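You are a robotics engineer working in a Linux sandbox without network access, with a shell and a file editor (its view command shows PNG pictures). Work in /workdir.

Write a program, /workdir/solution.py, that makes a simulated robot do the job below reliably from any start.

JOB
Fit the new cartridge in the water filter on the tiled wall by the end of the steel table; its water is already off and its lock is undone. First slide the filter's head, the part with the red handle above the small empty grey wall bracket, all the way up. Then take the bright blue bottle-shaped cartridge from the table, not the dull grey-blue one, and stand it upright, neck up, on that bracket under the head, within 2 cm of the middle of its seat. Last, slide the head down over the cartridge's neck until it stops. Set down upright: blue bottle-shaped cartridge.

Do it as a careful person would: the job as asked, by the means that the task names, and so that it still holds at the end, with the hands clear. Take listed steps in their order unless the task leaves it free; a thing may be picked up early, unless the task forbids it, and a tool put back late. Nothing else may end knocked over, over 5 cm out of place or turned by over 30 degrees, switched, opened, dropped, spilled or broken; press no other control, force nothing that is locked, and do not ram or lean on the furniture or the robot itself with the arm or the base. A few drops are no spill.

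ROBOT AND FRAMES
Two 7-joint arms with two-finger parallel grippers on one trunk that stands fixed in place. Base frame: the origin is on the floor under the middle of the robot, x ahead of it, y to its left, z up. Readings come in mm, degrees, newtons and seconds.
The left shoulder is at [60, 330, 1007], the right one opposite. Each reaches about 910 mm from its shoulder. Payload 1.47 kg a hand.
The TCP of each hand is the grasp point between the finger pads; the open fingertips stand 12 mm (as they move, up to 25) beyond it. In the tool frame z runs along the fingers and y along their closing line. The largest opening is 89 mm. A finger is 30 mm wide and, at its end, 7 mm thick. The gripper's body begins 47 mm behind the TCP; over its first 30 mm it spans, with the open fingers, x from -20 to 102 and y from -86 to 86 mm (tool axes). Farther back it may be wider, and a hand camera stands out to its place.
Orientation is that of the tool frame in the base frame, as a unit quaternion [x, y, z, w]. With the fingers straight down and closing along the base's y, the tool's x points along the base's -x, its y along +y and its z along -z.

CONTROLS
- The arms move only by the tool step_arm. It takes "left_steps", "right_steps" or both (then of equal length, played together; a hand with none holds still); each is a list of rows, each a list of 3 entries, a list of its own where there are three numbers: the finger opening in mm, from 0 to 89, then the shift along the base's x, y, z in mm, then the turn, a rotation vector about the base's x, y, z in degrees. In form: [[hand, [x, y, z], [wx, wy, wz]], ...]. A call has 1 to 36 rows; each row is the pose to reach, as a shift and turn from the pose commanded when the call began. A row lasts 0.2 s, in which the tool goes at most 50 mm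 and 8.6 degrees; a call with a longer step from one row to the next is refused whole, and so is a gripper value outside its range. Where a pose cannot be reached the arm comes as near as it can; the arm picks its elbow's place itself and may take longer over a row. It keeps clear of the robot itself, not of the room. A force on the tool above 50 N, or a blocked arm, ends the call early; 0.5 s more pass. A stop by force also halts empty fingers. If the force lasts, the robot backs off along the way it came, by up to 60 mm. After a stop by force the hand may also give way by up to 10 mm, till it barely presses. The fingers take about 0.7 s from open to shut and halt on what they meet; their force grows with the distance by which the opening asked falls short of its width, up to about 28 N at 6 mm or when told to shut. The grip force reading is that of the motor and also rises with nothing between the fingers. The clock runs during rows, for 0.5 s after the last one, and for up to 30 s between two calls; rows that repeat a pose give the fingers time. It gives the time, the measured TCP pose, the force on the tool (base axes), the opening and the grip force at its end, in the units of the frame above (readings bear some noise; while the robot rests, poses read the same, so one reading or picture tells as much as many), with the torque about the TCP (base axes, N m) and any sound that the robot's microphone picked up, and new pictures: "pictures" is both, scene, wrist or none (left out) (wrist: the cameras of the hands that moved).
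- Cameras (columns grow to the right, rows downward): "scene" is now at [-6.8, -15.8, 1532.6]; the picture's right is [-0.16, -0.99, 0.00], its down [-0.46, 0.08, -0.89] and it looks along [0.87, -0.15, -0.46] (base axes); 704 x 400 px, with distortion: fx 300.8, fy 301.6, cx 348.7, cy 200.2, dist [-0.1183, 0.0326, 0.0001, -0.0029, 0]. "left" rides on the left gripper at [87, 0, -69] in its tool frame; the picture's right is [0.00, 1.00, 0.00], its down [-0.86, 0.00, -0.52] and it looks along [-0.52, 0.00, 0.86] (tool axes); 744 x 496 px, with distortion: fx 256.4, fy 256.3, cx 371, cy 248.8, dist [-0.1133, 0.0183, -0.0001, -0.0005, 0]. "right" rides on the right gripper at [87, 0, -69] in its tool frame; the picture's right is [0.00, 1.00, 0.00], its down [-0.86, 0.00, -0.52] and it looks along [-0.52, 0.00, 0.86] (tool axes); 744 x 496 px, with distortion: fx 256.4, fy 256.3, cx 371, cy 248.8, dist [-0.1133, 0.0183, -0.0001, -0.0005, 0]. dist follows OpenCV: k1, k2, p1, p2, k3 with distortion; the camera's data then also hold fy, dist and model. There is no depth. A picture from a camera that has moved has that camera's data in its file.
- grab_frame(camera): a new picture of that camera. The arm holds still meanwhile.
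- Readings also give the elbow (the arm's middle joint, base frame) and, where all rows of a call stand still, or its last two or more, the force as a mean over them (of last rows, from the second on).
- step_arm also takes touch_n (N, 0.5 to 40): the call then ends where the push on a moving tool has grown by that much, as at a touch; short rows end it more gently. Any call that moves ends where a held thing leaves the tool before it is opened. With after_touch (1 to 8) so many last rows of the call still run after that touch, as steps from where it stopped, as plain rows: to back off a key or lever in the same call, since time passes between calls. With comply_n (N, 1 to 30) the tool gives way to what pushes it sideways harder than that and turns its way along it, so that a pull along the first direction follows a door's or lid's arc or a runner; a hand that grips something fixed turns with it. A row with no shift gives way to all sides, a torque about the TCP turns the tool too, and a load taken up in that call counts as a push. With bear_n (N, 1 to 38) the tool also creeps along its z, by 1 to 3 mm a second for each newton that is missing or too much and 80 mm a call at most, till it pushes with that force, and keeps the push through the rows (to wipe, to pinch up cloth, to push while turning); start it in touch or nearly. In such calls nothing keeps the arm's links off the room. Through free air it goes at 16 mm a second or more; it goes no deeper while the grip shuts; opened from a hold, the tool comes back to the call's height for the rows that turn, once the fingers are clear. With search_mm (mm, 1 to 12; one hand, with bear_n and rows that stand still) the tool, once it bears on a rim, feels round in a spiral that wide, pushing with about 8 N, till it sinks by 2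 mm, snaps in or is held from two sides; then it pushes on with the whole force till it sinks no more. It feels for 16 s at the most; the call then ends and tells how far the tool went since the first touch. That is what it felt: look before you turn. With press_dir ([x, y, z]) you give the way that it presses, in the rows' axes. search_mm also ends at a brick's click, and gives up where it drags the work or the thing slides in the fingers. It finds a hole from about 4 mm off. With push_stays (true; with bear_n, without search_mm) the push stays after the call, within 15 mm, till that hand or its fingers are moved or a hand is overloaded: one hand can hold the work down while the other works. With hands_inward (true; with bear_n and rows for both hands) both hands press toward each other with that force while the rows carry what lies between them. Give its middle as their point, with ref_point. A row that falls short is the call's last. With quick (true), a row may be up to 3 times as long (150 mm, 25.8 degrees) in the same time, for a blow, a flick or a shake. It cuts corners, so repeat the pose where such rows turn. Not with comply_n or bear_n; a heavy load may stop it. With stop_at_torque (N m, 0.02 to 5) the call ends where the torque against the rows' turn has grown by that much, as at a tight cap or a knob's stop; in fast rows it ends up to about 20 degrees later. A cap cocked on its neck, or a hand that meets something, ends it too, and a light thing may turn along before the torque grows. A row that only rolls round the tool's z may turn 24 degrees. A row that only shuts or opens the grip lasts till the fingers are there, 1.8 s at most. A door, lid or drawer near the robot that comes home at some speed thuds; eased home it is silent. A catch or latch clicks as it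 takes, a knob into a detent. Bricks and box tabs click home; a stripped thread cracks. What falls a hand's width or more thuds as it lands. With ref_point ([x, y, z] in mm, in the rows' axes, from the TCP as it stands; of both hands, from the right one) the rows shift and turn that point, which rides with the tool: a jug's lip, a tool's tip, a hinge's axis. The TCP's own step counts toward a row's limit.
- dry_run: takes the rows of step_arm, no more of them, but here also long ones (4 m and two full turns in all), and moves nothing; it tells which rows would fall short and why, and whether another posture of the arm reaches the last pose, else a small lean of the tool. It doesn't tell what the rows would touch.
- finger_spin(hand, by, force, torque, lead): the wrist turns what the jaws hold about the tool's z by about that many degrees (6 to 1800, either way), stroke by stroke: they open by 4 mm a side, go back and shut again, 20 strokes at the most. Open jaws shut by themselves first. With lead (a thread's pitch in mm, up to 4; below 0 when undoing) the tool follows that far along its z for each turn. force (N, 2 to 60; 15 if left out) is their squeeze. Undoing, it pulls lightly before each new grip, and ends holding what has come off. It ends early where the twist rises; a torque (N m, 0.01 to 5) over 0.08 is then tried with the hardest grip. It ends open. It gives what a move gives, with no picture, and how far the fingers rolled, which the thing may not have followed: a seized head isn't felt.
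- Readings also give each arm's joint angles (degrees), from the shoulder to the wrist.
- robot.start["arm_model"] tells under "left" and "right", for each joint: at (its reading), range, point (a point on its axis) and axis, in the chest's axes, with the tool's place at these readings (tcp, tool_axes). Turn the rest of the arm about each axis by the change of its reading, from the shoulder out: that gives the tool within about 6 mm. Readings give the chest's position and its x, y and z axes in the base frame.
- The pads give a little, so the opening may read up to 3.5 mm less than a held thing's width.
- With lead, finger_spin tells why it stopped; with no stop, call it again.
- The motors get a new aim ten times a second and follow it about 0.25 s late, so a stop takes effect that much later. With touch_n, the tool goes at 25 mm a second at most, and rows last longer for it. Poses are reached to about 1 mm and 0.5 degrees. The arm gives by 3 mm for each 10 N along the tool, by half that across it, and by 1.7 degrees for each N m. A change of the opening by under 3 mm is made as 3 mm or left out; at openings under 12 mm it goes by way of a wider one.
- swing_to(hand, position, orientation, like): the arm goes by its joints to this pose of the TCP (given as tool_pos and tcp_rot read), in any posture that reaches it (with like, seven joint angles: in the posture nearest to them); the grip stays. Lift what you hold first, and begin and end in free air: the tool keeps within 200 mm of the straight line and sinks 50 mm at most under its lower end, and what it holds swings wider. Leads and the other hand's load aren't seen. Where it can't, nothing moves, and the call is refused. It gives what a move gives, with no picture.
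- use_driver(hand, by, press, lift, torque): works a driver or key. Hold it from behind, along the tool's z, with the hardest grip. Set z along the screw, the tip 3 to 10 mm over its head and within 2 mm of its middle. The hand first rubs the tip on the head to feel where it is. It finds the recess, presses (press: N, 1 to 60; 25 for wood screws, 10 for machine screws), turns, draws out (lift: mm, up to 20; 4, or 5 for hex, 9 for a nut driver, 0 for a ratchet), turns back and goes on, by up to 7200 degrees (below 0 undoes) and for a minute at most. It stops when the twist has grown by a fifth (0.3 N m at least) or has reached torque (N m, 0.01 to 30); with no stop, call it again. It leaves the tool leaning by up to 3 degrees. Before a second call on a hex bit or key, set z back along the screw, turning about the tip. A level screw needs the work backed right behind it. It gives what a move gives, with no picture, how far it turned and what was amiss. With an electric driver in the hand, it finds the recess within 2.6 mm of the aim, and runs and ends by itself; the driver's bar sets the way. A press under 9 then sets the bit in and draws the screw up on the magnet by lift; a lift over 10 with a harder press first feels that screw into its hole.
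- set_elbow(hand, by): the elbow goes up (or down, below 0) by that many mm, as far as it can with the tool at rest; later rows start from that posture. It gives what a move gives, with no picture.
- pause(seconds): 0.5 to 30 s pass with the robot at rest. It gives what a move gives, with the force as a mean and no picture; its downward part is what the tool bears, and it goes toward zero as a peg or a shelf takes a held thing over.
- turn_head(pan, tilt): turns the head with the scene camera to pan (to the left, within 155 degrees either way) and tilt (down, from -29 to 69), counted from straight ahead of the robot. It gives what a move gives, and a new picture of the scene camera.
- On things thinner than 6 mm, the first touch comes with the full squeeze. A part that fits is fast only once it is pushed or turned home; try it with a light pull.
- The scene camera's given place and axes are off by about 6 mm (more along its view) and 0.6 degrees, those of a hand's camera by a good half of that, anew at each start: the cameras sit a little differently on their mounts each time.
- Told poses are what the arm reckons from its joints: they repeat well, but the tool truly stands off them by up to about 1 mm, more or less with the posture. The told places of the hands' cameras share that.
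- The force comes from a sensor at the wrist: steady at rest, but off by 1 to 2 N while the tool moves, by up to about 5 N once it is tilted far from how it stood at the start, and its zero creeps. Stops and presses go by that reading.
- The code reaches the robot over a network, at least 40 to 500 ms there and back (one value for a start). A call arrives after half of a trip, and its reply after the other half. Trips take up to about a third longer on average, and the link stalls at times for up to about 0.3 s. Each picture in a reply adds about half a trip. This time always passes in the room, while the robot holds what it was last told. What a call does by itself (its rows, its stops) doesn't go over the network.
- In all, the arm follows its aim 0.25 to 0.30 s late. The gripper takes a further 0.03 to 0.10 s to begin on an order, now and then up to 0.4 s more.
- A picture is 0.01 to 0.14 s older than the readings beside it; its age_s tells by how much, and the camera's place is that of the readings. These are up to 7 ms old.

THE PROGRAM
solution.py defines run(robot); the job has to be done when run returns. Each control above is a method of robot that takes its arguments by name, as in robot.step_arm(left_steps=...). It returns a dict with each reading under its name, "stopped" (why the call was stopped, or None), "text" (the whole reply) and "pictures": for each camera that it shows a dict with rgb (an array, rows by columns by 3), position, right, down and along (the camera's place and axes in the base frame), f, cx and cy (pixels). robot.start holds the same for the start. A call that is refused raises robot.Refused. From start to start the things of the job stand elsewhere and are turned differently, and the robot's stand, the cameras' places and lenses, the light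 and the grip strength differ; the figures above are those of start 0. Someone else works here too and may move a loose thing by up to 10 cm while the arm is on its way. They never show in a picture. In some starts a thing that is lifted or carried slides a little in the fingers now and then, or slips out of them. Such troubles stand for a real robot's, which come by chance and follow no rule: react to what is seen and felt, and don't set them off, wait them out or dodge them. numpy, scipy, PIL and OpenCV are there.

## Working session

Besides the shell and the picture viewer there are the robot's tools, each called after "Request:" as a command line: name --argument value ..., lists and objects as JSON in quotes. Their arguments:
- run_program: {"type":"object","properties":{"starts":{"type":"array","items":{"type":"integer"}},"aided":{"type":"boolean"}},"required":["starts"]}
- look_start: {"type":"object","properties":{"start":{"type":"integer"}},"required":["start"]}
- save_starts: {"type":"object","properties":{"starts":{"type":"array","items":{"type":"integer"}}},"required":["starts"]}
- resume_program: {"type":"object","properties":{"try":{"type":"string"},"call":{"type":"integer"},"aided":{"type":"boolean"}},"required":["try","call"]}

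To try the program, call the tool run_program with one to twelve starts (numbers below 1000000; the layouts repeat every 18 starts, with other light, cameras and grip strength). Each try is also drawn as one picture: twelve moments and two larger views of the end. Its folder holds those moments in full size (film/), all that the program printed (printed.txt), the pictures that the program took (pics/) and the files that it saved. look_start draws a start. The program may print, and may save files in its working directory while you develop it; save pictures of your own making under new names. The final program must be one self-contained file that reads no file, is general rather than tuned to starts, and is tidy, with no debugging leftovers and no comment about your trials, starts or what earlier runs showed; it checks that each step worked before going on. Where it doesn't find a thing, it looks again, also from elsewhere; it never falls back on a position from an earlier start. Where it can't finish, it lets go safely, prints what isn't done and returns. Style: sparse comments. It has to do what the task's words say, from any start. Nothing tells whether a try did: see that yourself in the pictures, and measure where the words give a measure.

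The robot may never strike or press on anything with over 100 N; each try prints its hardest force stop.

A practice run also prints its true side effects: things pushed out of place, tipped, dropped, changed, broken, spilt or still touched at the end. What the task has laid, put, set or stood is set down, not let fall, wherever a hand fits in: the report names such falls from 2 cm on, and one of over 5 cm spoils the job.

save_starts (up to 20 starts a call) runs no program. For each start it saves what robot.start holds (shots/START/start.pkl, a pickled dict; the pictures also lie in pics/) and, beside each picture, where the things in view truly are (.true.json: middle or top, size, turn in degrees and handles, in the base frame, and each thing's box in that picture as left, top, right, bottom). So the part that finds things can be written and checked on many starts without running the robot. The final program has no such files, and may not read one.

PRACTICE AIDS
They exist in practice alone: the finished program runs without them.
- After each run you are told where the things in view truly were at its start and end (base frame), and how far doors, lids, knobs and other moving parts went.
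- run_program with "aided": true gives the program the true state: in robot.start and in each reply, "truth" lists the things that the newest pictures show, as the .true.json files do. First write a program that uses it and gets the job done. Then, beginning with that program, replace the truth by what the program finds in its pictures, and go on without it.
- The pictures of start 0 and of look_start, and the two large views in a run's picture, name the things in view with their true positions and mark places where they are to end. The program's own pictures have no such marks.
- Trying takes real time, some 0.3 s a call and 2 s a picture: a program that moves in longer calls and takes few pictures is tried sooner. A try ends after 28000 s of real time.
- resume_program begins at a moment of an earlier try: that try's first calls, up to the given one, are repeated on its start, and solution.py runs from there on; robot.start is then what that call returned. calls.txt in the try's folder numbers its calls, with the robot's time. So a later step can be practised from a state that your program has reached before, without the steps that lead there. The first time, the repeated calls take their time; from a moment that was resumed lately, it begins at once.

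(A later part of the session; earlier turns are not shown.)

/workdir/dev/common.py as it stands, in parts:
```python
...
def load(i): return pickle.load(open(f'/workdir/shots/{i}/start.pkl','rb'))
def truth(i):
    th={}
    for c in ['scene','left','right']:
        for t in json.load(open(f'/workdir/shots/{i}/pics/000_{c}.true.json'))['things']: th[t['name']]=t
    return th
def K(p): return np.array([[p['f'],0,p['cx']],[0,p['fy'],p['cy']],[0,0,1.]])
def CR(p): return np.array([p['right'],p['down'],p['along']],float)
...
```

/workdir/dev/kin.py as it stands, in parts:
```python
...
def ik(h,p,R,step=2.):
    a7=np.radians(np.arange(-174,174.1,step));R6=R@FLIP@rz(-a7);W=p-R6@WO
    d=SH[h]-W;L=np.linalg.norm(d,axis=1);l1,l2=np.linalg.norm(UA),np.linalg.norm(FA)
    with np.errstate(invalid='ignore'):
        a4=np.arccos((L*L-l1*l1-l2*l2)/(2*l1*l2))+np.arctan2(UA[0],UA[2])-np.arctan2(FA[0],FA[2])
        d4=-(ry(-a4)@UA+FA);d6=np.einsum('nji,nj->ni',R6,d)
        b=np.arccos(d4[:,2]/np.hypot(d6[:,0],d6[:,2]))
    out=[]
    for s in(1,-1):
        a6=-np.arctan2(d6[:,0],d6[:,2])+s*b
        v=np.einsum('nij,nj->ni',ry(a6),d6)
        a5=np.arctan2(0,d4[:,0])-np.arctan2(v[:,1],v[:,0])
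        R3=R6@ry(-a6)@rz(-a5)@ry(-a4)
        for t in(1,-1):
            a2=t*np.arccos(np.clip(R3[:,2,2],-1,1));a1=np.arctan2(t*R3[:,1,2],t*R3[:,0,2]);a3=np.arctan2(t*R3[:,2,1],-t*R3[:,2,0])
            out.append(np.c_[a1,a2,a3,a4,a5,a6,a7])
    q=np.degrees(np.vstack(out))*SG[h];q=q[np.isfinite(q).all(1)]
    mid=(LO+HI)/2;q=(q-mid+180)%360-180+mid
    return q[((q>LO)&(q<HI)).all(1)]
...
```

View /workdir/pics/m.png

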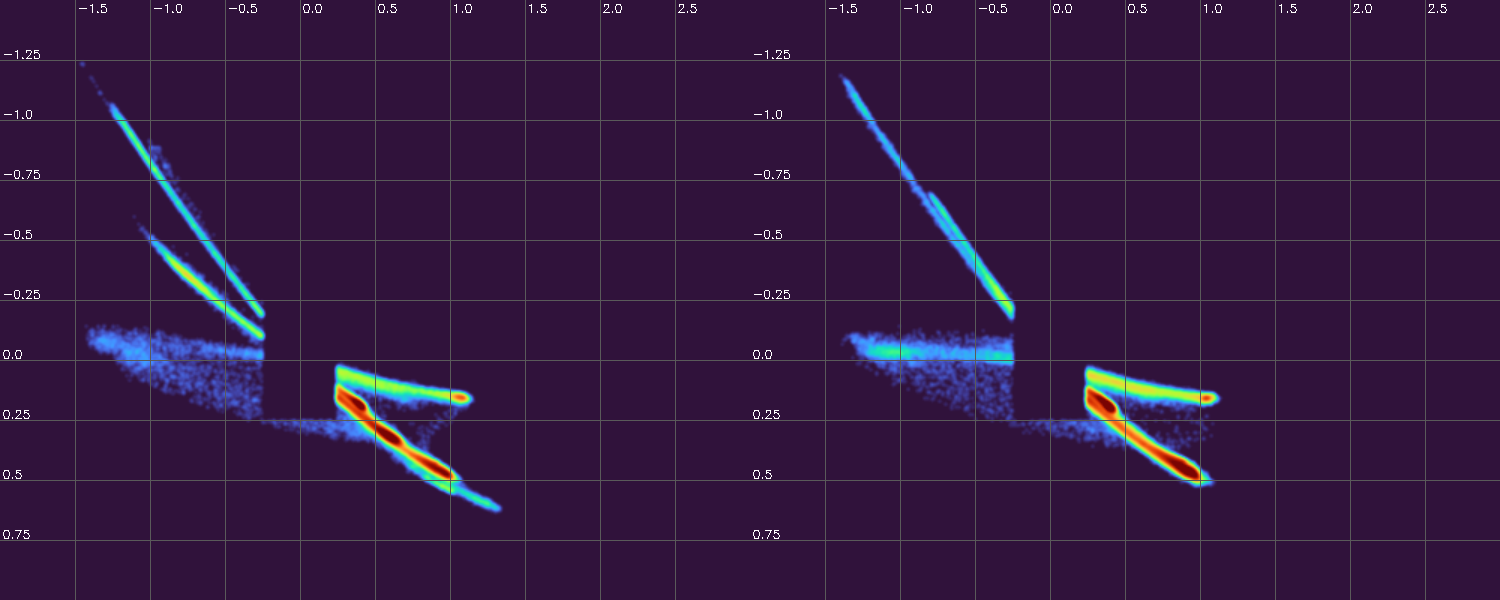

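```bash
cd /workdir/dev; cat > part_a.py <<'E'
"""Fit the new cartridge in the wall-mounted water filter. Units are mm, degrees and newtons."""
from collections import namedtuple

import cv2
import numpy as np
from scipy.optimize import least_squares
from scipy.spatial.transform import Rotation

HANDS = ("left", "right")
UP = np.array([0.0, 0.0, 1.0])
WIDE, NARROW, SHUT = 89.0, 52.0, 0.0

# The filter's frame has its origin on the floor under the seat, x into the wall and y to the left.
TABLE_Z, SEAT_Z, HANDLE_Z, TRAVEL = 880.0, 950.0, 1197.0, 60.0
HANDLE_GRIP_X = -82.0
TABLE_MIDDLE = (-280.0, -480.0, 950.0)
TABLE_TOP = ((-560, 60), (-1000, -270))
FIXED_BOXES = (
    ((52, 900), (-3000, 3000), (0, 3000)),      # wall and back plate
    ((-3000, 900), (492, 900), (0, 3000)),      # side wall
    ((-560, 60), (-1300, -270), (0, 880)),      # table
    ((40, 60), (-1300, -270), (880, 936)),      # its upstand
    ((-260, 20), (-960, -570), (880, 905)),     # tray
    ((-560, 60), (-1300, -880), (880, 1060)),   # things at the table's far end
    ((-57, 60), (-61, 61), (925, 950)),         # bracket
    ((-186, 60), (100, 300), (925, 950)),       # shelf
    ((-140, -25), (166, 335), (950, 1103)),     # jug
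    ((-95, 60), (80, 215), (1270, 1300)),       # spout
    ((-95, -65), (190, 215), (1140, 1300)),
    ((-62, 60), (-84, 84), (1280, 1450)),       # housing and flush button
    ((-20, 60), (-150, -30), (1450, 3000)),     # pipe and valve
    ((-44, 10), (-58, -42), (1214, 1280)),      # lock
    ((-9, 9), (-152, -42), (1211, 1229)),       # lock lever
)

# Outlines of round things, as (distance along the axis, radius).
CARTRIDGE = ((0, 34), (4, 38), (193, 38), (210, 18), (230, 18))
CAN = ((0, 33), (115, 33))
HANDLE = ((28, 11), (102, 11))
RADIUS, LENGTH = 38.0, 230.0

Pose = namedtuple("Pose", "pos rot")
Rod = namedtuple("Rod", "foot axis")


class Trouble(Exception):
    pass


def unit(v):
    return v / np.linalg.norm(v, axis=-1, keepdims=True)


def heading(yaw):
    return np.array([np.cos(np.radians(yaw)), np.sin(np.radians(yaw)), 0.0])


def bearing(v):
    return np.degrees(np.arctan2(v[1], v[0]))


def wrap(angle):
    return (angle + 180) % 360 - 180


def turn(axis, degrees):
    """Rotation matrices about the coordinate axis 0, 1 or 2."""
    a = np.radians(degrees)
    i, j = (axis + 1) % 3, (axis + 2) % 3
    rot = np.zeros(np.shape(a) + (3, 3))
    rot[..., axis, axis] = 1
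    rot[..., i, i] = rot[..., j, j] = np.cos(a)
    rot[..., j, i] = np.sin(a)
    rot[..., i, j] = -rot[..., j, i]
    return rot


def flip(rot):
    return np.swapaxes(rot, -1, -2)


def rotvec(rot):
    return Rotation.from_matrix(rot.reshape(-1, 3, 3)).as_rotvec().reshape(rot.shape[:-1])


def from_rotvec(vec):
    return Rotation.from_rotvec(vec.reshape(-1, 3)).as_matrix().reshape(vec.shape + (3,))


def tool_across(axis, toward, pitch=0.0):
    """Tool pointing `toward`, camera on the side of `axis`, dipped by `pitch` away from it."""
    z = unit(toward - axis * (toward @ axis))
    return np.column_stack([axis, np.cross(z, axis), z]) @ turn(1, -pitch)


def surface(rod, profile, count=32):
    side = unit(np.cross(rod.axis, UP if abs(rod.axis[2]) < 0.9 else heading(0)))
    a = np.linspace(0, 2 * np.pi, count, endpoint=False)[:, None]
    ring = np.cos(a) * side + np.sin(a) * np.cross(rod.axis, side)
    return np.vstack([rod.foot + along * rod.axis + radius * ring for along, radius in profile])


def corners(box):
    return np.array(np.meshgrid(*box), float).reshape(3, -1).T


E
cat > f1.py <<'E'
from common import *
exec(open('part_a.py').read())
def sd(pts,model):
    h=cv2.convexHull(model.astype(np.float32),returnPoints=False)[:,0];h=model[h];e=np.roll(h,-1,0)-h;n=unit(np.c_[e[:,1],-e[:,0]])
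    return (pts@n.T-(n*h).sum(1)).max(1)
def flat(p,uv): return cv2.undistortPointsIter(np.array(uv,float).reshape(-1,1,2),K(p),np.array(p['dist'],float),None,None,(3,30,1e-9))[:,0]
D=[]
for i in range(18):
    s=load(i)
    for c in ('left','right'):
        p=s['pictures'][c];Rt=Rotation.from_quat(s[c+'_tcp_rot']).as_matrix();o=(p['position']-s[c+'_tool_pos'])@Rt;A=CR(p)@Rt
        g=cv2.GaussianBlur(p['rgb'].astype(np.float32).mean(2),(0,0),.8)
        dark=np.median(g[345:365,232:245]);bg=np.median(g[250:330,200:540])
        m=cv2.morphologyEx((g<dark+.4*(bg-dark)).astype(np.uint8),cv2.MORPH_OPEN,np.ones((3,3),np.uint8))
        cs=np.vstack(cv2.findContours(m,cv2.RETR_LIST,cv2.CHAIN_APPROX_NONE)[0])[:,0]
        cs=cs[(cs[:,1]>270)&(cs[:,1]<385)&(np.abs(np.abs(cs[:,0]-372)-125)<55)]
        D.append((flat(p,cs),o,A,p,cs))
print(np.mean([d[1] for d in D],0),np.std([d[1] for d in D],0))
def res(sh,dims,d):
    pts,o,A=d[:3];tip,x,y0,y1=dims;out=[]
    for sg in(-1,1):
        c=(corners(((-x,x),(sg*y0,sg*y1),(-30,tip)))-o-sh)@A.T;out.append(sd(pts,c[:,:2]/c[:,2:]))
    return np.minimum(*out)*256
dims=np.array([12,15,44.4,51.4])
for it in range(3):
    S=[]
    for d in D:
        x=np.zeros(3)
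        for sc in (6,2,1): x=least_squares(res,x,args=(dims,d),loss='cauchy',f_scale=sc,diff_step=None).x
        S.append(x)
    S=np.array(S);print(dims.round(2),'mean',S.mean(0).round(2),'sd',S.std(0).round(2),'inl',np.percentile([(np.abs(res(s,dims,d))<1.2).mean() for s,d in zip(S,D)],[0,10,50,100]).round(2))
    if it==0: S0=S.copy()
    dims=least_squares(lambda z:np.concatenate([res(s,z,d) for s,d in zip(S,D)]),dims,loss='cauchy',f_scale=.7).x
ims=[]
for k in (0,1,7,10):
    pts,o,A,p,cs=D[k];im=cv2.resize(p['rgb'][280:430,180:560,::-1],None,fx=2,fy=2,interpolation=cv2.INTER_CUBIC);r=res(S[k],dims,D[k])
    for u,e in zip(cs,r): cv2.circle(im,tuple(((u-[180,280])*2).tolist()),0,(0,255,0) if abs(e)<1.2 else (0,0,255))
    ims.append(im)
cv2.imwrite('../pics/m.png',np.vstack([np.hstack(ims[:2]),np.hstack(ims[2:])]))
print('start0',S[:2].round(1))
E
python3 f1.py
```

```text
[ 8.65445206e+01  3.75887413e-02 -6.87640567e+01] [0.86060068 0.36261462 1.08421607]
[12.  15.  44.4 51.4] mean [-1.72  0.28  2.26] sd [2.51 2.06 4.54] inl [0.43 0.44 0.55 0.66]
[11.61 14.14 44.04 52.12] mean [-1.72  0.26  2.24] sd [2.53 2.06 4.43] inl [0.48 0.5  0.61 0.73]
[11.61 14.11 44.03 52.16] mean [-1.7   0.26  2.23] sd [2.53 2.06 4.43] inl [0.48 0.5  0.6  0.74]
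start0 [[-2.6  2.6  5.1]
 [-4.   1.6  5.6]]
```

View /workdir/pics/m.png

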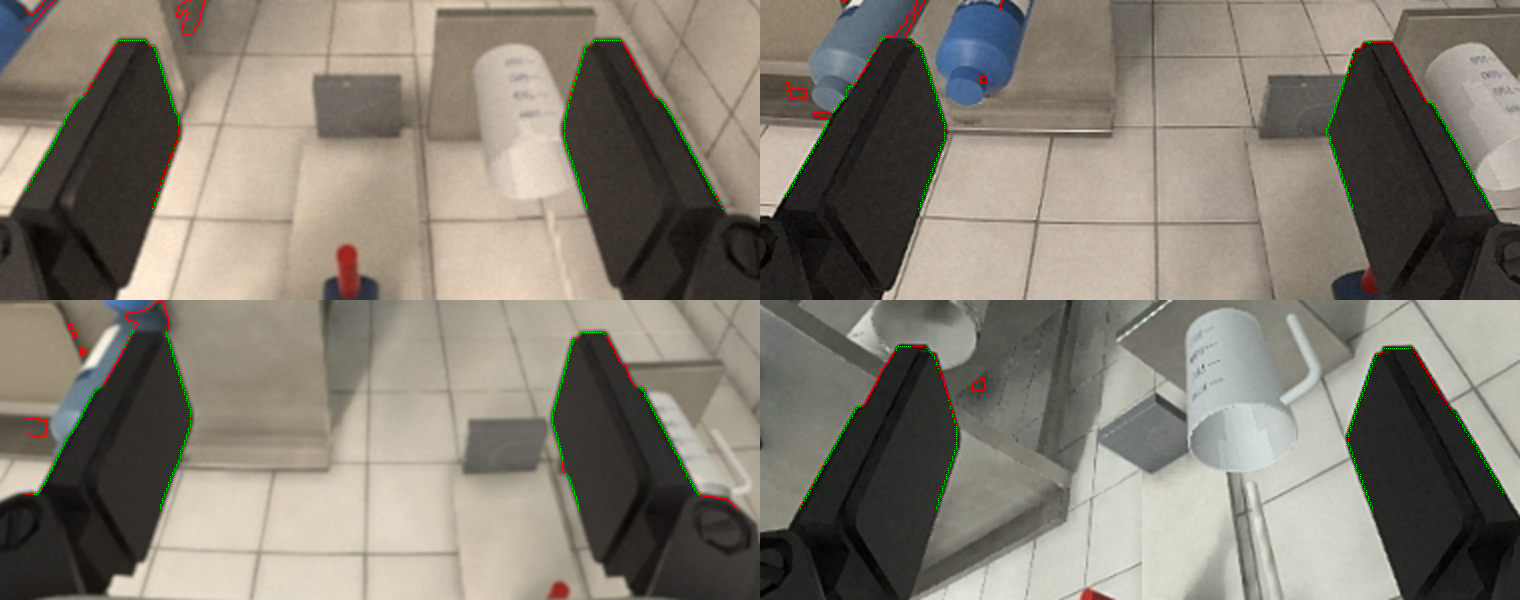

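```bash
cd /workdir/dev; cat > part_b.py <<'E'
# ---------------------------------------------------------------- seeing

class View:
    """One picture with its camera. Flat coordinates are undistorted, on the plane at unit depth."""

    def __init__(self, picture, on_hand=False):
        self.rgb, self.on_hand = picture["rgb"], on_hand
        self.origin = np.array(picture["position"], float)
        self.axes = np.array([picture["right"], picture["down"], picture["along"]], float)
        self.f = picture["f"]
        self.k = np.array([[self.f, 0, picture["cx"]], [0, picture.get("fy", self.f), picture["cy"]], [0, 0, 1]])
        self.dist = np.array(picture.get("dist", np.zeros(5)), float)
        self.height, self.width = self.rgb.shape[:2]
        self.widest = (self.flat([(0, 0), (self.width, self.height)]) ** 2).sum(1).max()
        image = cv2.GaussianBlur(self.rgb.astype(np.float32), (0, 0), 0.7)
        self.grey = image.mean(2)
        plain = image[(self.grey >= np.median(self.grey[self.grey < 245])) & (image.max(2) < 250)]
        self.image = image / np.median(plain / plain.mean(1, keepdims=True), axis=0)
        self.masks = {}

    def flat(self, pixels):
        pixels = np.array(pixels, float).reshape(-1, 1, 2)
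        return cv2.undistortPointsIter(pixels, self.k, self.dist, None, None, (3, 20, 1e-7))[:, 0]

    def rays(self, flat):
        return unit(np.column_stack([flat, np.ones(len(flat))]) @ self.axes)

    def at_height(self, flat, z):
        ray = self.rays(flat[None])[0]
        return self.origin + ray * (z - self.origin[2]) / min(ray[2], -1e-3)

    def project(self, points):
        local = (points - self.origin) @ self.axes.T
        return local[..., :2] / np.maximum(local[..., 2:], 1.0)

    def pixels(self, points):
        flat = self.project(points)
        r2 = np.minimum((flat ** 2).sum(-1, keepdims=True), self.widest)
        return flat * (1 + r2 * (self.dist[0] + r2 * self.dist[1])) * np.diag(self.k)[:2] + self.k[:2, 2]

    def sample(self, image, points, outside=0.0):
        u, v = np.moveaxis(np.rint(self.pixels(points)).astype(int), -1, 0)
        inside = (u >= 0) & (u < self.width) & (v >= 0) & (v < self.height)
        return np.where(inside, image[v.clip(0, self.height - 1), u.clip(0, self.width - 1)], outside)

    def region(self, points):
        """Mask of what lies in front of or behind the convex body round these points."""
        mask = np.zeros((self.height, self.width), np.uint8)
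        points = points[(points - self.origin) @ self.axes[2] > 10]
        if len(points) > 2:
            cv2.fillConvexPoly(mask, cv2.convexHull(self.pixels(points).clip(-9e3, 9e3).astype(np.int32)), 1)
        return mask > 0

    def mask(self, colour):
        if colour not in self.masks:
            self.masks[colour] = self.segment(colour)
        return self.masks[colour]

    def segment(self, colour):
        r, g, b = np.moveaxis(self.image, -1, 0)
        br, bg = np.log((b + 6) / (r + 6)), np.log((b + 6) / (g + 6))
        if colour == "hand":
            low = np.arange(self.height)[:, None] - self.k[1, 2]
            dark = (self.grey < 0.45 * np.median(self.grey)) & (br < 0.55)
            return ((dark & (low > 0.1 * self.f)) | (low > 0.7 * self.f)) & self.on_hand
        core, strength, size = {
            "blue": ((br > 0.70) & (bg > 0.31), b - r, 3),
            "navy": ((br > 0.35) & (bg > 0.18), b - r, 2),
            "dull": ((br > 0.25) & (br < 0.6) & (bg > 0.3 * br), b - r, 4),
            "teal": ((br > 0.5) & (bg < 0.25 * br), g - r, 2),
            "red": ((bg - br > 0.6) & (bg > -0.25), r - g, 2),
            "yellow": ((bg < -0.55) & (bg < 0.68 * br), g - b, 2),
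        }[colour]
        core = cv2.morphologyEx(core.astype(np.float32), cv2.MORPH_OPEN, np.ones((size, size)), anchor=(1, 1))
        if colour == "dull":
            return core > 0
        weight = cv2.blur(core, (7, 7))
        level = cv2.blur(core * strength, (7, 7)) / np.maximum(weight, 1e-3)
        return (cv2.dilate(core, np.ones((5, 5))) > 0) & (strength > 0.5 * level)

    def blobs(self, mask, least=10):
        count, labels, stats, _ = cv2.connectedComponentsWithStats(mask.astype(np.uint8))
        order = 1 + np.argsort(-stats[1:, cv2.CC_STAT_AREA])
        return [labels == i for i in order[:12] if stats[i, cv2.CC_STAT_AREA] >= least]

    def contour(self, mask):
        found = cv2.findContours(mask.astype(np.uint8), cv2.RETR_LIST, cv2.CHAIN_APPROX_NONE)[0]
        return np.vstack(found)[:, 0] if found else np.zeros((0, 2), int)

    def outline(self, mask):
        """Flat points of the mask's convex outline, but for those at the picture's edge or the hand."""
        pixels = self.contour(mask)
        if len(pixels) < 12:
            return np.zeros((0, 2))
        flat, (u, v) = self.flat(pixels), pixels.T
        hidden = cv2.dilate(self.mask("hand").astype(np.uint8), np.ones((7, 7))) > 0
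        keep = (u > 1) & (u < self.width - 2) & (v > 1) & (v < self.height - 2) & ~hidden[v, u]
        flat = flat[keep & (hull_distance(flat, flat) * self.f > -1.2 - len(pixels) / 800)]
        return flat[::1 + len(flat) // 160]


def hull_distance(points, body):
    """Signed distance in the plane from the convex hull of `body`."""
    hull = body[cv2.convexHull(body.astype(np.float32), returnPoints=False)[:, 0]]
    edge = np.roll(hull, -1, 0) - hull
    normal = unit(edge[:, ::-1] * (1, -1) + 1e-12)
    return (points @ normal.T - (normal * hull).sum(1)).max(1)


def fit_outlines(outlines, shape, start, spread):
    """Fit shape(parameters) to the outlines in several views; `spread` is how far `start` is trusted."""
    start = np.array(start, float)

    def misses(x):
        body = shape(x)
        return np.concatenate([hull_distance(o, view.project(body)) * view.f + 0.5 for view, o in outlines])

    x = start
    for loss, scale in (("soft_l1", 3.0), ("cauchy", 1.2)):
        x = least_squares(lambda x: np.append(misses(x), (x - start) / spread), x,
                          loss=loss, f_scale=scale, max_nfev=30).x
    return x, np.mean(np.abs(misses(x)) < 2.0)


def camera_shift(view, tool):
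    """Error of the hand camera's told place, in tool axes, from where it shows the open fingertips."""
    pads = [corners(((-14.5, 14.5), (side * 44.4, side * 52.2), (-30, 13.5))) @ tool.rot.T + tool.pos
            for side in (-1, 1)]
    finger = np.median(view.sample(view.grey, np.array([pad.mean(0) for pad in pads])))
    near = view.region(np.vstack(pads))
    near = cv2.dilate(near.astype(np.uint8), np.ones((41, 41))) > 0
    near[int(view.k[1, 2] + 0.53 * view.f):] = False
    dark = view.grey < 0.6 * finger + 0.4 * np.percentile(view.grey[near], 65)
    u, v = view.contour(cv2.morphologyEx(dark.astype(np.uint8), cv2.MORPH_OPEN, np.ones((3, 3)))).T
    if near[v, u].sum() < 100:
        return None
    flat = view.flat(np.column_stack([u, v])[near[v, u]])

    def misses(shift):
        return np.minimum(*[hull_distance(flat, view.project(pad - tool.rot @ shift)) for pad in pads]) * view.f

    shift = np.zeros(3)
    for scale in (6, 2, 1):
        shift = least_squares(misses, shift, loss="cauchy", f_scale=scale, max_nfev=30).x
    good = np.sum(np.abs(misses(shift)) < 1.2) > 200 and np.linalg.norm(shift) < 18
    return shift if good else None


def wall_direction(views):
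    """Direction of the level tile joints, modulo 90 degrees."""
    angles, weights = [], []
    for view in views:
        lines = cv2.createLineSegmentDetector().detect(view.grey.astype(np.uint8))[0]
        if lines is None:
            continue
        a, b = (view.rays(view.flat(lines[:, 0, i:i + 2])) for i in (0, 2))
        normal = np.cross(a, b)
        length = np.linalg.norm(normal, axis=1)
        slope = np.abs(normal[:, 2]) / length
        keep = (length > 0.05) & (slope > 0.15) & (slope < 0.985)
        angles.append(np.degrees(np.arctan2(normal[keep, 1], normal[keep, 0])))
        weights.append((length.clip(0, 0.3) * np.sqrt(1 - slope.clip(0, 1) ** 2))[keep])
    angles, weights = np.concatenate(angles), np.concatenate(weights)
    grid = np.arange(0, 90, 0.1)
    miss = (angles - grid[:, None] + 45) % 90 - 45
    return grid[np.argmax(np.exp(-0.5 * (miss / 1.2) ** 2) @ weights)]


def handle_body(frame, lift=0.0):
    return surface(Rod(frame.pos + UP * (HANDLE_Z + lift), -frame.rot[:, 0]), HANDLE, 20)


def find_filter(views):
    """Rough frame of the filter: a red handle with the dark blue housing above and the lock lever beside it."""
    direction = wall_direction(views)
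    housing = np.array([(-48, y, z) for y in (-60, -30, 30, 60) for z in (1300, 1325, 1345)])
    lever = np.array([(0, y, 1220) for y in range(-140, -70, 10)])
    best, best_score = None, 0.45
    for view in views:
        yellow = cv2.dilate(view.mask("yellow").astype(np.uint8), np.ones((11, 11)))
        for blob in view.blobs(view.mask("red")):
            for lift in (0.0, TRAVEL):
                spot = view.at_height(view.flat(view.contour(blob)).mean(0), HANDLE_Z + lift)
                if not 350 < np.hypot(*spot[:2]) < 1400:
                    continue
                rot = turn(2, direction + 90 * np.round((bearing(spot) - direction) / 90))
                frame = Pose(spot * (1, 1, 0) + 68 * rot[:, 0], rot)
                size = blob.sum() / max(view.region(handle_body(frame, lift)).sum(), 1)
                score = (view.sample(view.mask("navy"), housing @ rot.T + frame.pos).mean()
                         + view.sample(yellow, lever @ rot.T + frame.pos).mean()) * (0.7 if lift else 1)
                if 0.5 < size < 2 and score > best_score:
                    best, best_score = frame, score
    return best


def handle_outlines(views, frame, lift):
    outlines = []
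    for view in views:
        zone = view.region(corners(((-140, 0), (-45, 45), (HANDLE_Z + lift - 35, HANDLE_Z + lift + 35)))
                           @ frame.rot.T + frame.pos)
        blobs = [b for b in view.blobs(view.mask("red"), 40) if (b & zone).any()]
        outlines += [(view, view.outline(b)) for b in blobs[:1]]
    return [o for o in outlines if len(o[1]) > 15]


def refine_filter(views, frame):
    outlines = handle_outlines(views, frame, TRAVEL / 2)
    if not outlines:
        return None
    x, agree = fit_outlines(outlines, lambda x: handle_body(Pose(x * (1, 1, 0), frame.rot), x[2]),
                            frame.pos, (60, 60, 20))
    return (Pose(x * (1, 1, 0), frame.rot), x[2]) if agree > 0.5 else None


def head_lift(view, frame, guess):
    outlines = handle_outlines([view], frame, TRAVEL / 2)
    if not outlines:
        return None
    x, agree = fit_outlines(outlines, lambda x: handle_body(frame, x[2]) + frame.rot @ (x[0], x[1], 0),
                            (0, 0, guess), (0.5, 2, 40))
    return x[2] if agree > 0.4 else None


def rod_on_table(x):
    """Standing at (x, y), or lying there with its neck toward a third value, the bearing."""
    if len(x) == 2:
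        return Rod(np.array([x[0], x[1], TABLE_Z]), UP)
    return Rod(np.array([x[0], x[1], TABLE_Z + RADIUS]) - heading(x[2]) * LENGTH / 2, heading(x[2]))


def cartridge_mask(view, zone):
    blobs = [b for b in view.blobs(view.mask("blue"), 25) if (b & zone).sum() > 0.6 * b.sum()]
    blobs = [b for b in blobs if b.sum() > 0.03 * blobs[0].sum()]
    return np.any(blobs, axis=0) if blobs else None


def overlap(view, mask, body):
    seen = np.zeros(mask.shape, np.uint8)
    cv2.fillConvexPoly(seen, cv2.convexHull(view.contour(mask)), 1)
    seen, model, shown = seen > 0, view.region(body), ~view.mask("hand")
    return (seen & model & shown).sum() / max(((seen | model) & shown).sum(), 1)


def find_cartridge(views, frame):
    """The bright blue cartridge, standing or lying on the table."""
    grid = np.meshgrid(np.linspace(-600, 60, 9), np.linspace(-1150, -230, 9), (TABLE_Z, TABLE_Z + LENGTH + 20))
    space = np.array(grid).reshape(3, -1).T @ frame.rot.T + frame.pos
    fixture = corners(((-70, 60), (-95, 95), (1170, 1460))) @ frame.rot.T + frame.pos
    seen = [(view, cartridge_mask(view, view.region(space) & ~view.region(fixture))) for view in views]
    seen = [(view, mask, view.outline(mask)) for view, mask in seen if mask is not None]
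    seen = sorted((s for s in seen if len(s[2]) > 15), key=lambda s: -s[1].sum())
    if not seen:
        return None
    outlines = [(view, outline) for view, _, outline in seen]
    view, middle = outlines[0][0], (outlines[0][1].min(0) + outlines[0][1].max(0)) / 2
    starts = [view.at_height(middle, TABLE_Z + LENGTH * share)[:2] for share in (0.5, 0.7)]
    starts += [(*view.at_height(middle, TABLE_Z + RADIUS)[:2], yaw) for yaw in range(0, 360, 45)]
    best, best_score = None, 0.9
    for start in starts:
        x, agree = fit_outlines(outlines, lambda x: surface(rod_on_table(x), CARTRIDGE), start, 300.0)
        rod = rod_on_table(x)
        score = agree + np.mean([overlap(view, mask, surface(rod, CARTRIDGE)) for view, mask, _ in seen])
        if score > best_score:
            best, best_score = rod, score
    return best


def fit_cartridge(view, guess, spread):
    """The cartridge near `guess`, free to shift and lean."""
    zone = view.region(surface(Rod(guess.foot, guess.axis), ((-30, 70), (LENGTH + 20, 70))))
    mask = cartridge_mask(view, zone & ~view.region(view.fixture))
    if mask is None or len(view.outline(mask)) < 15:
        return None
    across = tool_across(guess.axis, guess.foot - view.origin)[:, 1:]

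    def rod(x):
        axis = unit(guess.axis + across @ np.radians(x[3:]))
        return Rod(guess.foot + (guess.axis - axis) * 150 + x[:3], axis)

    x, agree = fit_outlines([(view, view.outline(mask))], lambda x: surface(rod(x), CARTRIDGE), np.zeros(5), spread)
    return rod(x) if agree > 0.35 else None


def find_other(views, frame, colour, profile):
    """Another round thing on the table, by the place where its body covers most of that colour."""
    length, radius = profile[-1][0], max(r for _, r in profile)
    body = np.array([(along, radius * 0.75 * np.cos(a), radius * 0.75 * np.sin(a))
                     for along in np.linspace(12, min(length - 18, 195), 5) for a in np.arange(6) * np.pi / 3])
    evidence = []
    for view in views:
        image = view.mask(colour).astype(np.float32)
        if colour == "dull":
            image[cv2.dilate(view.mask("blue").astype(np.uint8), np.ones((5, 5))) > 0] = 0.25
        image[view.mask("hand")] = 0.25
        evidence.append(cv2.GaussianBlur(image, (0, 0), 1.5))

    def best_of(xs, ys, axis):
        foot = np.array(np.meshgrid(xs, ys, TABLE_Z + radius * (1 - axis[2]))).reshape(3, -1).T
        foot = foot @ frame.rot.T + frame.pos - axis * (1, 1, 0) * length / 2
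        points = foot[:, None] + body @ tool_across(axis, UP + heading(0)).T
        score = np.mean([v.sample(e, points, 0.25).mean(1) for v, e in zip(views, evidence)], axis=0)
        i = np.argmax(score)
        return score[i] * (0.75 + 0.25 * axis[2]), Rod(foot[i], axis)

    xs, ys = (np.arange(*span, 10.0) for span in TABLE_TOP)
    score, rod = max((best_of(xs, ys, axis) for axis in [UP] + [heading(a) for a in range(10, 360, 30)]),
                     key=lambda found: found[0])
    x, y, _ = (rod.foot + rod.axis * length / 2 - frame.pos) @ frame.rot
    near = np.arange(-10, 11, 2.0)
    return best_of(x + near, y + near, rod.axis)[1] if score > 0.3 else None


E
cat > v1.py <<'E'
from common import *
import sys,time
exec(open('part_a.py').read()+open('part_b.py').read())
np.set_printoptions(precision=1,suppress=True)
SS=[]
for i in map(int,sys.argv[1:]):
    s=load(i);V={c:View(p,c!='scene') for c,p in s['pictures'].items()};t0=time.time()
    for h in HANDS:
        tool=Pose(np.array(s[h+'_tool_pos']),Rotation.from_quat(s[h+'_tcp_rot']).as_matrix());sh=camera_shift(V[h],tool)
        if sh is not None: V[h].origin+=tool.rot@sh;SS.append(sh)
        else: print('   no shift',h)
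    fr=find_filter(list(V.values()));th=truth(i)
    if fr is None: print(i,'no filter');continue
    o,R=frame(i);F=Pose(o,R)
    out=[i,'frame err',(fr.pos-o)@R,round(bearing(fr.rot[:,0])-bearing(R[:,0]),1)]
    c=th['new filter cartridge']['centre']
    for vs in ([V['scene']],[V['left'],V['right']]):
        r=find_cartridge(vs,fr);out+=['cart',None if r is None else (r.foot+r.axis*115-c)]
        if r and r.axis[2]<.5: out.append(round(bearing(r.axis)))
    for col,pr in(('dull',CARTRIDGE),('teal',CAN)):
        r=find_other(list(V.values()),fr,col,pr);out+=[col,None if r is None else ((r.foot-o)@R).round()]
    print(*out,round(time.time()-t0,1))
print(np.mean(SS,0),np.std(SS,0))
E
python3 v1.py $(seq 0 17)
```

```text
0 frame err [-14.7   1.    0. ] -0.4 cart [-10.8   4.    0. ] cart [-5.9  0.5  0. ] dull [-212. -522.  880.] teal [-443. -586.  880.] 1.6
   no shift left
1 frame err [10.9 -2.   0. ] 0.1 cart [2.3 0.7 0. ] cart [-20.4  22.6   0. ] dull [-252. -524.  880.] teal [-444. -591.  880.] 1.6
2 frame err [14.   2.8  0. ] 0.1 cart [ 7.1 11.8  0. ] cart [1.3 0.4 0. ] dull [ -61. -469.  880.] teal [-431. -584.  880.] 1.6
3 frame err [-0.6 -0.3  0. ] 0.0 cart [11.2 -7.7  1. ] -46 cart [-2.9 -0.1  1. ] -47 dull [-197. -536.  880.] teal [-445. -588.  880.] 2.0
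4 frame err [9.5 5.9 0. ] -0.2 cart [-2.8  4.2  0. ] cart [-2.  -5.1  0. ] dull [-236. -531.  880.] teal None 1.8
   no shift left
5 frame err [11.2  8.2  0. ] 0.1 cart [2.9 1.9 0. ] cart [ 0.4 -2.5  0. ] dull [-224. -530.  880.] teal [-438. -595.  880.] 1.7
6 frame err [20.8 -2.7  0. ] 0.0 cart [ 7.8 -6.8  0. ] cart [ 3.7 -1.7  0. ] dull [ -83. -561.  880.] teal [-437. -593.  880.] 1.5
7 frame err [-16.9   2.9   0. ] -0.1 cart [-11.3   7.8   0. ] cart [-1.4 -0.4  0. ] dull [-216. -525.  880.] teal [-440. -584.  880.] 1.9
8 frame err [-5.3  4.6  0. ] 0.0 cart [-2.8 10.3  0. ] cart [2.  0.5 0. ] dull [ -87. -461.  880.] teal [-441. -577.  880.] 2.5
9 frame err [11.8 19.2  0. ] 0.3 cart [ 8.5 12.7  0. ] cart [0.7 4.2 0. ] dull [-101. -533.  880.] teal [-439. -585.  880.] 2.5
10 frame err [ 14.2 -12.7   0. ] 0.2 cart [  7.  -17.3   0. ] cart [-0.3 -0.1  0. ] dull [-202. -535.  880.] teal [-440. -594.  880.] 1.8
11 frame err [25.  -0.3  0. ] -0.1 cart [15.3  6.1  0. ] cart [-0.  -1.6  0. ] dull [-198. -522.  880.] teal [-446. -595.  880.] 2.1
12 frame err [25.8  3.4  0. ] 0.1 cart [15.  -4.7  0. ] cart [ 0.2 -1.1  0. ] dull [ -89. -469.  880.] teal [-441. -585.  880.] 2.1
13 frame err [10.6  8.   0. ] -0.1 cart [0.  9.7 0. ] cart [-1.8 -6.6  0. ] dull [ -64. -484.  880.] teal [-438. -579.  880.] 1.7
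14 no filter
15 frame err [17.6 15.4  0. ] 0.0 cart [8.2 9.5 0. ] cart [ 2.5 -2.2  0. ] dull [ -36. -515.  880.] teal [-438. -583.  880.] 1.6
16 frame err [10.4 -5.5  0. ] 0.0 cart [ 6.1 -5.9  0. ] cart [3.5 2.7 0. ] dull [-118. -545.  880.] teal [-444. -591.  880.] 1.7
17 frame err [26.3  9.3  0. ] 0.4 cart [16.9  2.7  0. ] cart [10.1 -0.6  0. ] dull [  -2. -515.  880.] teal [-438. -586.  880.] 1.8
[-1.3  0.4  3.4] [2.5 2.1 4.4]
```

```bash
cd /workdir/dev; ls; wc -l part_*.py; cat > part_c.py <<'E'
# ---------------------------------------------------------------- arm model and planning

LOW = np.array([-175, -116, -175, -3, -175, -95, -175.0])
HIGH = np.array([175, 118, 175, 181, 175, 178, 175.0])
SAFE_LOW, SAFE_HIGH = LOW + (6, 6, 6, 41, 6, 4, 6), HIGH - (6, 6, 6, 10, 6, 6, 6)
UPPER, FORE, WRIST = np.array([52.5, 0, 293]), np.array([-77.5, 0, 342.5]), np.array([-76, 0, 246.8])
MOUNT = np.diag([-1.0, -1.0, 1.0])
# Balls (x, y, z, radius) that cover the right arm, by the joint that carries them; the left is its mirror image.
LINK_BALLS = (
    (0, ((0, 0, -200, 62), (0, 0, -100, 56), (0, 0, 0, 56))),
    (1, ((0, 90, 0, 54), (0, 85, 70, 54), (0, 25, 130, 52))),
    (2, ((0, 0, 200, 50), (25, 0, 255, 50), (52, 20, 293, 48))),
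    (3, ((0, -40, 0, 46), (0, -95, 0, 44), (-40, -85, 30, 44), (-77, -65, 65, 48), (-77, -10, 125, 47),
         (-77, 0, 185, 45))),
    (4, ((0, -20, -115, 44), (0, -65, -60, 38), (0, -75, 0, 42))),
    (5, ((0, 0, 0, 44), (-38, 0, 0, 43), (-76, 0, -10, 43), (-76, 0, 55, 42))),
)
HAND_BALLS = ((0, 0, -135, 46), (0, 20, -85, 38), (0, -20, -85, 38), (55, 0, -92, 16), (82, 0, -68, 22))
FINGER_BALLS = ((0, 5, 2, 15), (0, 12, -27, 16), (0, 21, -58, 21))
INNER, OUTER, FOREARM = slice(0, 9), slice(15, None), slice(13, 18)
LINK_COUNT = sum(len(balls) for _, balls in LINK_BALLS)

Stroke = namedtuple("Stroke", "rot points cost tag", defaults=(0.0, None))
Plan = namedtuple("Plan", "cost stroke path joints end")


class Arm:
    def __init__(self, hand, chest):
        self.side = 1 if hand == "right" else -1
        self.shoulder = np.array(chest) + (60, -330 * self.side, 0)
        self.signs = np.array([self.side, 1] * 3 + [self.side], float)

    def frames(self, q):
        """Origin and rotation after each joint; the last is the tool's."""
        pos, rot, out = np.broadcast_to(self.shoulder, q.shape[:-1] + (3,)), np.eye(3), []
        for j, link in enumerate((None, None, None, UPPER, FORE, None, WRIST)):
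            if link is not None:
                pos = pos + rot @ link
            rot = rot @ turn(1 if j % 2 else 2, q[..., j] * self.signs[j])
            out.append(Pose(pos, rot if j < 6 else rot @ MOUNT))
        return out

    def balls(self, q, opening, held=None):
        frames = self.frames(q)
        hand = list(HAND_BALLS) + [(x, side * (y + opening / 2), z, r) for x, y, z, r in FINGER_BALLS
                                   for side in (-1, 1)]
        if held is not None:
            hand += [(*(held.foot + held.axis * along), 40) for along in (38, 85, 130, 172)]
            hand += [(*p, 10) for p in surface(held, ((9, 30), (221, 10)), 5)]
        groups = [(frames[j], np.array(b, float) * (1, self.side, 1, 1)) for j, b in LINK_BALLS]
        groups.append((frames[6], np.array(hand, float)))
        return (np.concatenate([f.pos[..., None, :] + b[:, :3] @ flip(f.rot) for f, b in groups], axis=-2),
                np.concatenate([b[:, 3] for _, b in groups]))

    def postures(self, pos, rot, step=6):
        """Joint angles that reach the pose, sampled over the last joint."""
        q7 = np.arange(-168.0, 169, step)
        r6 = rot @ MOUNT @ turn(2, -q7)
        back = self.shoulder - pos + r6 @ WRIST
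        with np.errstate(invalid="ignore"):
            q4 = np.degrees(np.arccos(((back ** 2).sum(1) - UPPER @ UPPER - FORE @ FORE)
                                      / (2 * np.linalg.norm(UPPER) * np.linalg.norm(FORE)))
                            + np.arctan2(UPPER[0], UPPER[2]) - np.arctan2(FORE[0], FORE[2]))
            in4, in6 = -(turn(1, -q4) @ UPPER + FORE), np.einsum("nji,nj->ni", r6, back)
            spread = np.arccos(in4[:, 2] / np.hypot(in6[:, 0], in6[:, 2]))
        out = []
        for wrist in (1, -1):
            q6 = np.degrees(wrist * spread - np.arctan2(in6[:, 0], in6[:, 2]))
            in5 = np.einsum("nij,nj->ni", turn(1, q6), in6)
            q5 = np.degrees(np.arctan2(0, in4[:, 0]) - np.arctan2(in5[:, 1], in5[:, 0]))
            r3 = r6 @ turn(1, -q6) @ turn(2, -q5) @ turn(1, -q4)
            for s in (1, -1):
                first = np.degrees([np.arctan2(s * r3[:, 1, 2], s * r3[:, 0, 2]),
                                    s * np.arccos(r3[:, 2, 2].clip(-1, 1)),
                                    np.arctan2(s * r3[:, 2, 1], -s * r3[:, 2, 0])])
                out.append(np.column_stack([*first, q4, q5, q6, q7]))
        q = np.vstack(out) * self.signs
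        q = wrap(q[np.isfinite(q).all(1)] - (LOW + HIGH) / 2) + (LOW + HIGH) / 2
        return q[((q > SAFE_LOW) & (q < SAFE_HIGH)).all(1)]

    def follow(self, q, pos, rot):
        """Joints along tool paths, moving the joints as little as possible like step_arm; and which paths work."""
        q = np.array(np.broadcast_to(q, (len(pos), 7)))
        low, high = np.minimum(SAFE_LOW, q - 2), np.maximum(SAFE_HIGH, q + 2)
        joints, alive = np.zeros(pos.shape[:2] + (7,)), np.arange(len(pos))
        for t in range(pos.shape[1]):
            now = before = q[alive]
            for _ in range(2):
                frames = self.frames(now)
                axes = np.stack([f.rot[..., 1 if j % 2 else 2] for j, f in enumerate(frames)], 1) * self.signs[:, None]
                levers = frames[6].pos[:, None] - np.stack([f.pos for f in frames], 1)
                jac = flip(np.concatenate([np.cross(axes, levers) / 500, axes], axis=2))
                error = np.hstack([(pos[alive, t] - frames[6].pos) / 500,
                                   0.5 * np.cross(flip(frames[6].rot), flip(rot[alive, t])).sum(1)])
                square = jac @ flip(jac)
                now = now + np.degrees(flip(jac) @ np.linalg.solve(square + 1e-6 * np.eye(6), error[..., None]))[..., 0]
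            q[alive] = joints[alive, t] = now
            alive = alive[((now > low[alive]) & (now < high[alive]) & (np.abs(now - before) < 20)).all(1)
                          & (np.abs(error).max(1) < 0.02) & (np.linalg.eigvalsh(square)[:, 0] > 0.002)]
            if not len(alive):
                break
        return joints, np.isin(np.arange(len(pos)), alive)


def box_distance(points, boxes):
    boxes = np.array(boxes, np.float32)
    outside = [np.maximum(boxes[:, i, 0] - points[..., i, None], points[..., i, None] - boxes[:, i, 1]).clip(0)
               for i in range(3)]
    return np.sqrt((outside[0] ** 2 + outside[1] ** 2 + outside[2] ** 2).min(-1))


def capsule_distance(points, start, end, radius):
    line = np.subtract(end, start)
    along = ((points - start) @ line / (line @ line)).clip(0, 1)
    return np.linalg.norm(points - start - along[..., None] * line, axis=-1) - radius


def ball_distance(a, ra, b, rb):
    squares = (a ** 2).sum(-1)[..., None] + (b ** 2).sum(-1)[..., None, :] - 2 * a @ flip(b)
    return (np.sqrt(squares.clip(0)) - rb).min(-1) - ra


class Planner:
    """Finds a way for one arm to the start of one of several straight strokes, and along it."""

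    def __init__(self, arm, other, frame, things, opening, held=None, handled=None, doubt=0.0):
        self.arm, self.other, self.frame, self.things = arm, other, frame, things
        self.opening, self.held, self.handled, self.doubt = opening, held, handled, doubt
        self.random = np.random.default_rng()

    def gaps(self, q, in_stroke):
        """Room to spare for each ball. In a stroke the hand may meet the handled thing."""
        points, radii = self.arm.balls(q, self.opening, None if in_stroke else self.held)
        on_hand = np.arange(len(radii)) >= LINK_COUNT
        gap = np.full(points.shape[:-1], 500.0)
        if self.frame is not None:
            gap = box_distance(((points - self.frame.pos) @ self.frame.rot).astype(np.float32), FIXED_BOXES)
        for name, capsules in self.things.items():
            for capsule in capsules:
                meant = on_hand & in_stroke & (name == self.handled)
                gap = np.minimum(gap, capsule_distance(points, *capsule) + 500 * meant)
        gap = gap - radii - self.doubt - np.where(on_hand, 4 if in_stroke else 10, 14)
        own = np.minimum.reduce([capsule_distance(points, (-120, 0, 700), (-70, 0, 1450), 45),
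                                 box_distance(points, (((-140, 70), (-130, 130), (1480, 1600)),
                                                       ((-180, 150), (-430, 430), (0, 745))))]) - radii
        own = np.minimum(own, ball_distance(points, radii, *self.other))
        own[:, OUTER] = np.minimum(own[:, OUTER], ball_distance(points[:, OUTER], radii[OUTER],
                                                                points[:, INNER], radii[INNER]))
        own[:, on_hand] = np.minimum(own[:, on_hand], 12 + ball_distance(points[:, on_hand], radii[on_hand],
                                                                         points[:, FOREARM], radii[FOREARM]))
        return np.minimum(gap, own - 25)[:, 3:]

    def check(self, q, pos, rot, in_stroke, escape=False):
        """Joints and cost of each path; the cost is infinite where it is blocked."""
        joints, ok = self.arm.follow(q, pos, rot)
        cost, alive = np.full(len(pos), np.inf), np.flatnonzero(ok)
        least = np.minimum(self.gaps(q[None], in_stroke) - 1.5, 0) if escape else 0.0
        tight = np.zeros(len(pos))
        for t in sorted(range(pos.shape[1]), key=lambda t: t % 3):
            if len(alive):
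                gaps = self.gaps(joints[alive, t], in_stroke)
                tight[alive] = np.maximum(tight[alive], ((1 - gaps / 45).clip(0) ** 2).sum(1) ** 0.5)
                alive = alive[(gaps > least).all(1)]
        limits = (1 - np.minimum(joints - SAFE_LOW, SAFE_HIGH - joints) / 15).clip(0).max((1, 2))
        travel = np.linalg.norm(np.diff(joints, axis=1), axis=2).sum(1)
        cost[alive] = (100 * tight + 50 * limits + 0.3 * travel)[alive]
        return joints, cost

    def check_strokes(self, q, strokes, escape=False):
        points = np.array([s.points for s in strokes])
        steps = np.linspace(0, 1, 6)[1:, None]
        pos = np.concatenate([points[:, :1]] + [points[:, i, None] * (1 - steps) + points[:, i + 1, None] * steps
                                                for i in range(points.shape[1] - 1)], axis=1)
        rot = np.repeat(np.array([s.rot for s in strokes])[:, None], pos.shape[1], axis=1)
        joints, cost = self.check(q, pos, rot, True, escape)
        return joints[:, -1], cost + [s.cost for s in strokes]

    def goals(self, q, strokes):
        """Postures from which a stroke can be made, the most promising first."""
        pairs = []
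        for stroke in strokes:
            found = self.arm.postures(stroke.points[0], stroke.rot)
            if len(found):
                found = found[self.gaps(found, False).min(1) > 0]
            nearest = found[np.argsort(np.linalg.norm(found - q, axis=1))]
            pairs += [(stroke, goal) for goal in nearest[:32:2]]
        if not pairs:
            return []
        goals = np.array([goal for _, goal in pairs])
        cost = self.check_strokes(goals, [s for s, _ in pairs])[1] + 0.4 * np.linalg.norm(goals - q, axis=1)
        return [pairs[i] for i in np.argsort(cost) if np.isfinite(cost[i])]

    def ways(self, q, goals, wildness):
        """Random tool paths from curves in joint space; what is held is kept or brought upright."""
        t = np.linspace(0, 1, 31)[:, None]
        size = self.random.uniform(0, wildness, (len(goals), 1, 1))
        bends = self.random.normal(size=(2, len(goals), 1, 7)) * size
        curve = q + (goals[:, None] - q) * t + 3 * t * (1 - t) * ((1 - t) * bends[0] + t * bends[1])
        pos, rot = self.arm.frames(curve)[6]
        pos = pos + UP * np.sin(np.pi * t).clip(0) ** 0.8 * self.random.uniform(-2, 5, size.shape).clip(0) * size
        if self.held is not None:
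            axis = rot @ self.held.axis
            lean = np.arccos(axis[..., 2].clip(-1, 1))
            excess = (lean - lean[:, :1] * (1 - t[:, 0] ** 2)).clip(0)
            rot = from_rotvec(unit(np.cross(axis, UP) + 1e-12) * excess[..., None]) @ rot
        return pos, rot

    def plans(self, q, strokes):
        """Workable plans, the best first, one for each stroke at most."""
        pairs, found = self.goals(q, strokes), []
        for wildness, depth in ((15, 30), (35, 100), (60, 300), (60, 1000)) if pairs else ():
            picks = (self.random.random(500) ** 1.5 * min(depth, len(pairs))).astype(int)
            pos, rot = self.ways(q, np.array([pairs[i][1] for i in picks]), wildness)
            joints, cost = self.check(q, pos, rot, False, escape=True)
            clear = np.flatnonzero(np.isfinite(cost))
            if len(clear):
                ends, more = self.check_strokes(joints[clear, -1], [pairs[picks[i]][0] for i in clear])
                found += [Plan(cost[i] + c, pairs[picks[i]][0], Pose(pos[i], rot[i]), joints[i], end)
                          for i, end, c in zip(clear, ends, more) if np.isfinite(c)]
            if len(found) > 20:
                break
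        best = {}
        for plan in sorted(found, key=lambda p: p.cost):
            best.setdefault(id(plan.stroke), plan)
        return list(best.values())


E
cat > t6.py <<'E'
from common import *
exec(open('part_a.py').read()+open('part_b.py').read()+open('part_c.py').read())
np.set_printoptions(precision=0,suppress=True,linewidth=170)
A={h:Arm(h,[0,0,1007]) for h in HANDS}
log,_=pickle.load(open('../runs/005_start2/log.pkl','rb'))
pl=Planner(A['right'],A['left'].balls(np.array([0,-10,0,40,0,60,0.]),89),None,{},89)
good=[];bad=[]
for i,l in enumerate(log[40:]):
    g=pl.gaps(np.array([l[1]],float),False)[0]
    d=999 if l[2] is None else np.abs(np.array(l[2])-l[1]).max()
    if d>25: print(i+40,round(d),'gap',g.min().round(),'ball',g.argmin()+3)
    else: good.append(g.min())
print('accepted postures, gap percentiles',np.percentile(good,[0,2,5,10,25,50]))
for i in range(18):
    s=load(i);q={h:np.array(s[h+'_joint angles']) for h in HANDS}
    if i==14: continue
    print(i,[(g.min().round(),int(g.argmin()+3)) for h,o in (HANDS,HANDS[::-1]) for g in Planner(A[h],A[o].balls(q[o],89),Pose(*frame(i)),{},89).gaps(q[h][None],False)],end='; ')
steps,_=pickle.load(open('../runs/006_start2/log.pkl','rb'));E=[];a=A['right']
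for q0,p,R,q1,st,tx in steps:
    q0=np.array(q0);P=a.frames(q0)[6];t=np.linspace(0,1,14)[:,None]
    j,ok=a.follow(q0,(P.pos+(p-P.pos)*t)[None],(from_rotvec(rotvec(R@P.rot.T)*t)@P.rot)[None])
    if ok[0]: E.append(np.abs(j[0,-1]-q1).max())
print();print(len(E),len(steps),np.sort(E)[-12:],np.median(E))
E
python3 t6.py | sed 's/np.float64//g'
```

```text
c1.py
common.py
f1.py
k0.py
k1.py
kin.py
mont.py
part_a.py
part_b.py
t1.py
t2.py
t3.py
t4.py
t5.py
v1.py
x1.py
x2.py
x3.py
x4.py
xbase.py
  106 part_a.py
  312 part_b.py
  418 total
54 27 gap 14.0 ball 8
68 999 gap -31.0 ball 16
135 38 gap 5.0 ball 10
159 999 gap 54.0 ball 22
194 999 gap -31.0 ball 16
203 999 gap -17.0 ball 18
213 999 gap -3.0 ball 15
214 999 gap -0.0 ball 15
240 35 gap -56.0 ball 10
241 30 gap -45.0 ball 10
257 999 gap -48.0 ball 31
259 999 gap -93.0 ball 26
295 145 gap 13.0 ball 22
accepted postures, gap percentiles [-25. -10.   7.  23.  54.  54.]
0 [((50.0), 22), ((51.0), 22)]; 1 [((30.0), 26), ((54.0), 22)]; 2 [((52.0), 22), ((54.0), 22)]; 3 [((44.0), 22), ((52.0), 22)]; 4 [((52.0), 22), ((54.0), 22)]; 5 [((31.0), 26), ((54.0), 22)]; 6 [((54.0), 22), ((51.0), 22)]; 7 [((53.0), 13), ((53.0), 22)]; 8 [((13.0), 10), ((45.0), 22)]; 9 [((54.0), 22), ((53.0), 22)]; 10 [((54.0), 22), ((53.0), 22)]; 11 [((45.0), 22), ((54.0), 22)]; 12 [((39.0), 31), ((39.0), 32)]; 13 [((29.0), 26), ((54.0), 22)]; 15 [((54.0), 22), ((53.0), 22)]; 16 [((52.0), 22), ((54.0), 22)]; 17 [((53.0), 13), ((53.0), 22)]; 
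62 100 [ 2.  2.  2.  2.  2.  3.  4.  5.  7.  9.  9. 15.] 0.7235483472992037
```

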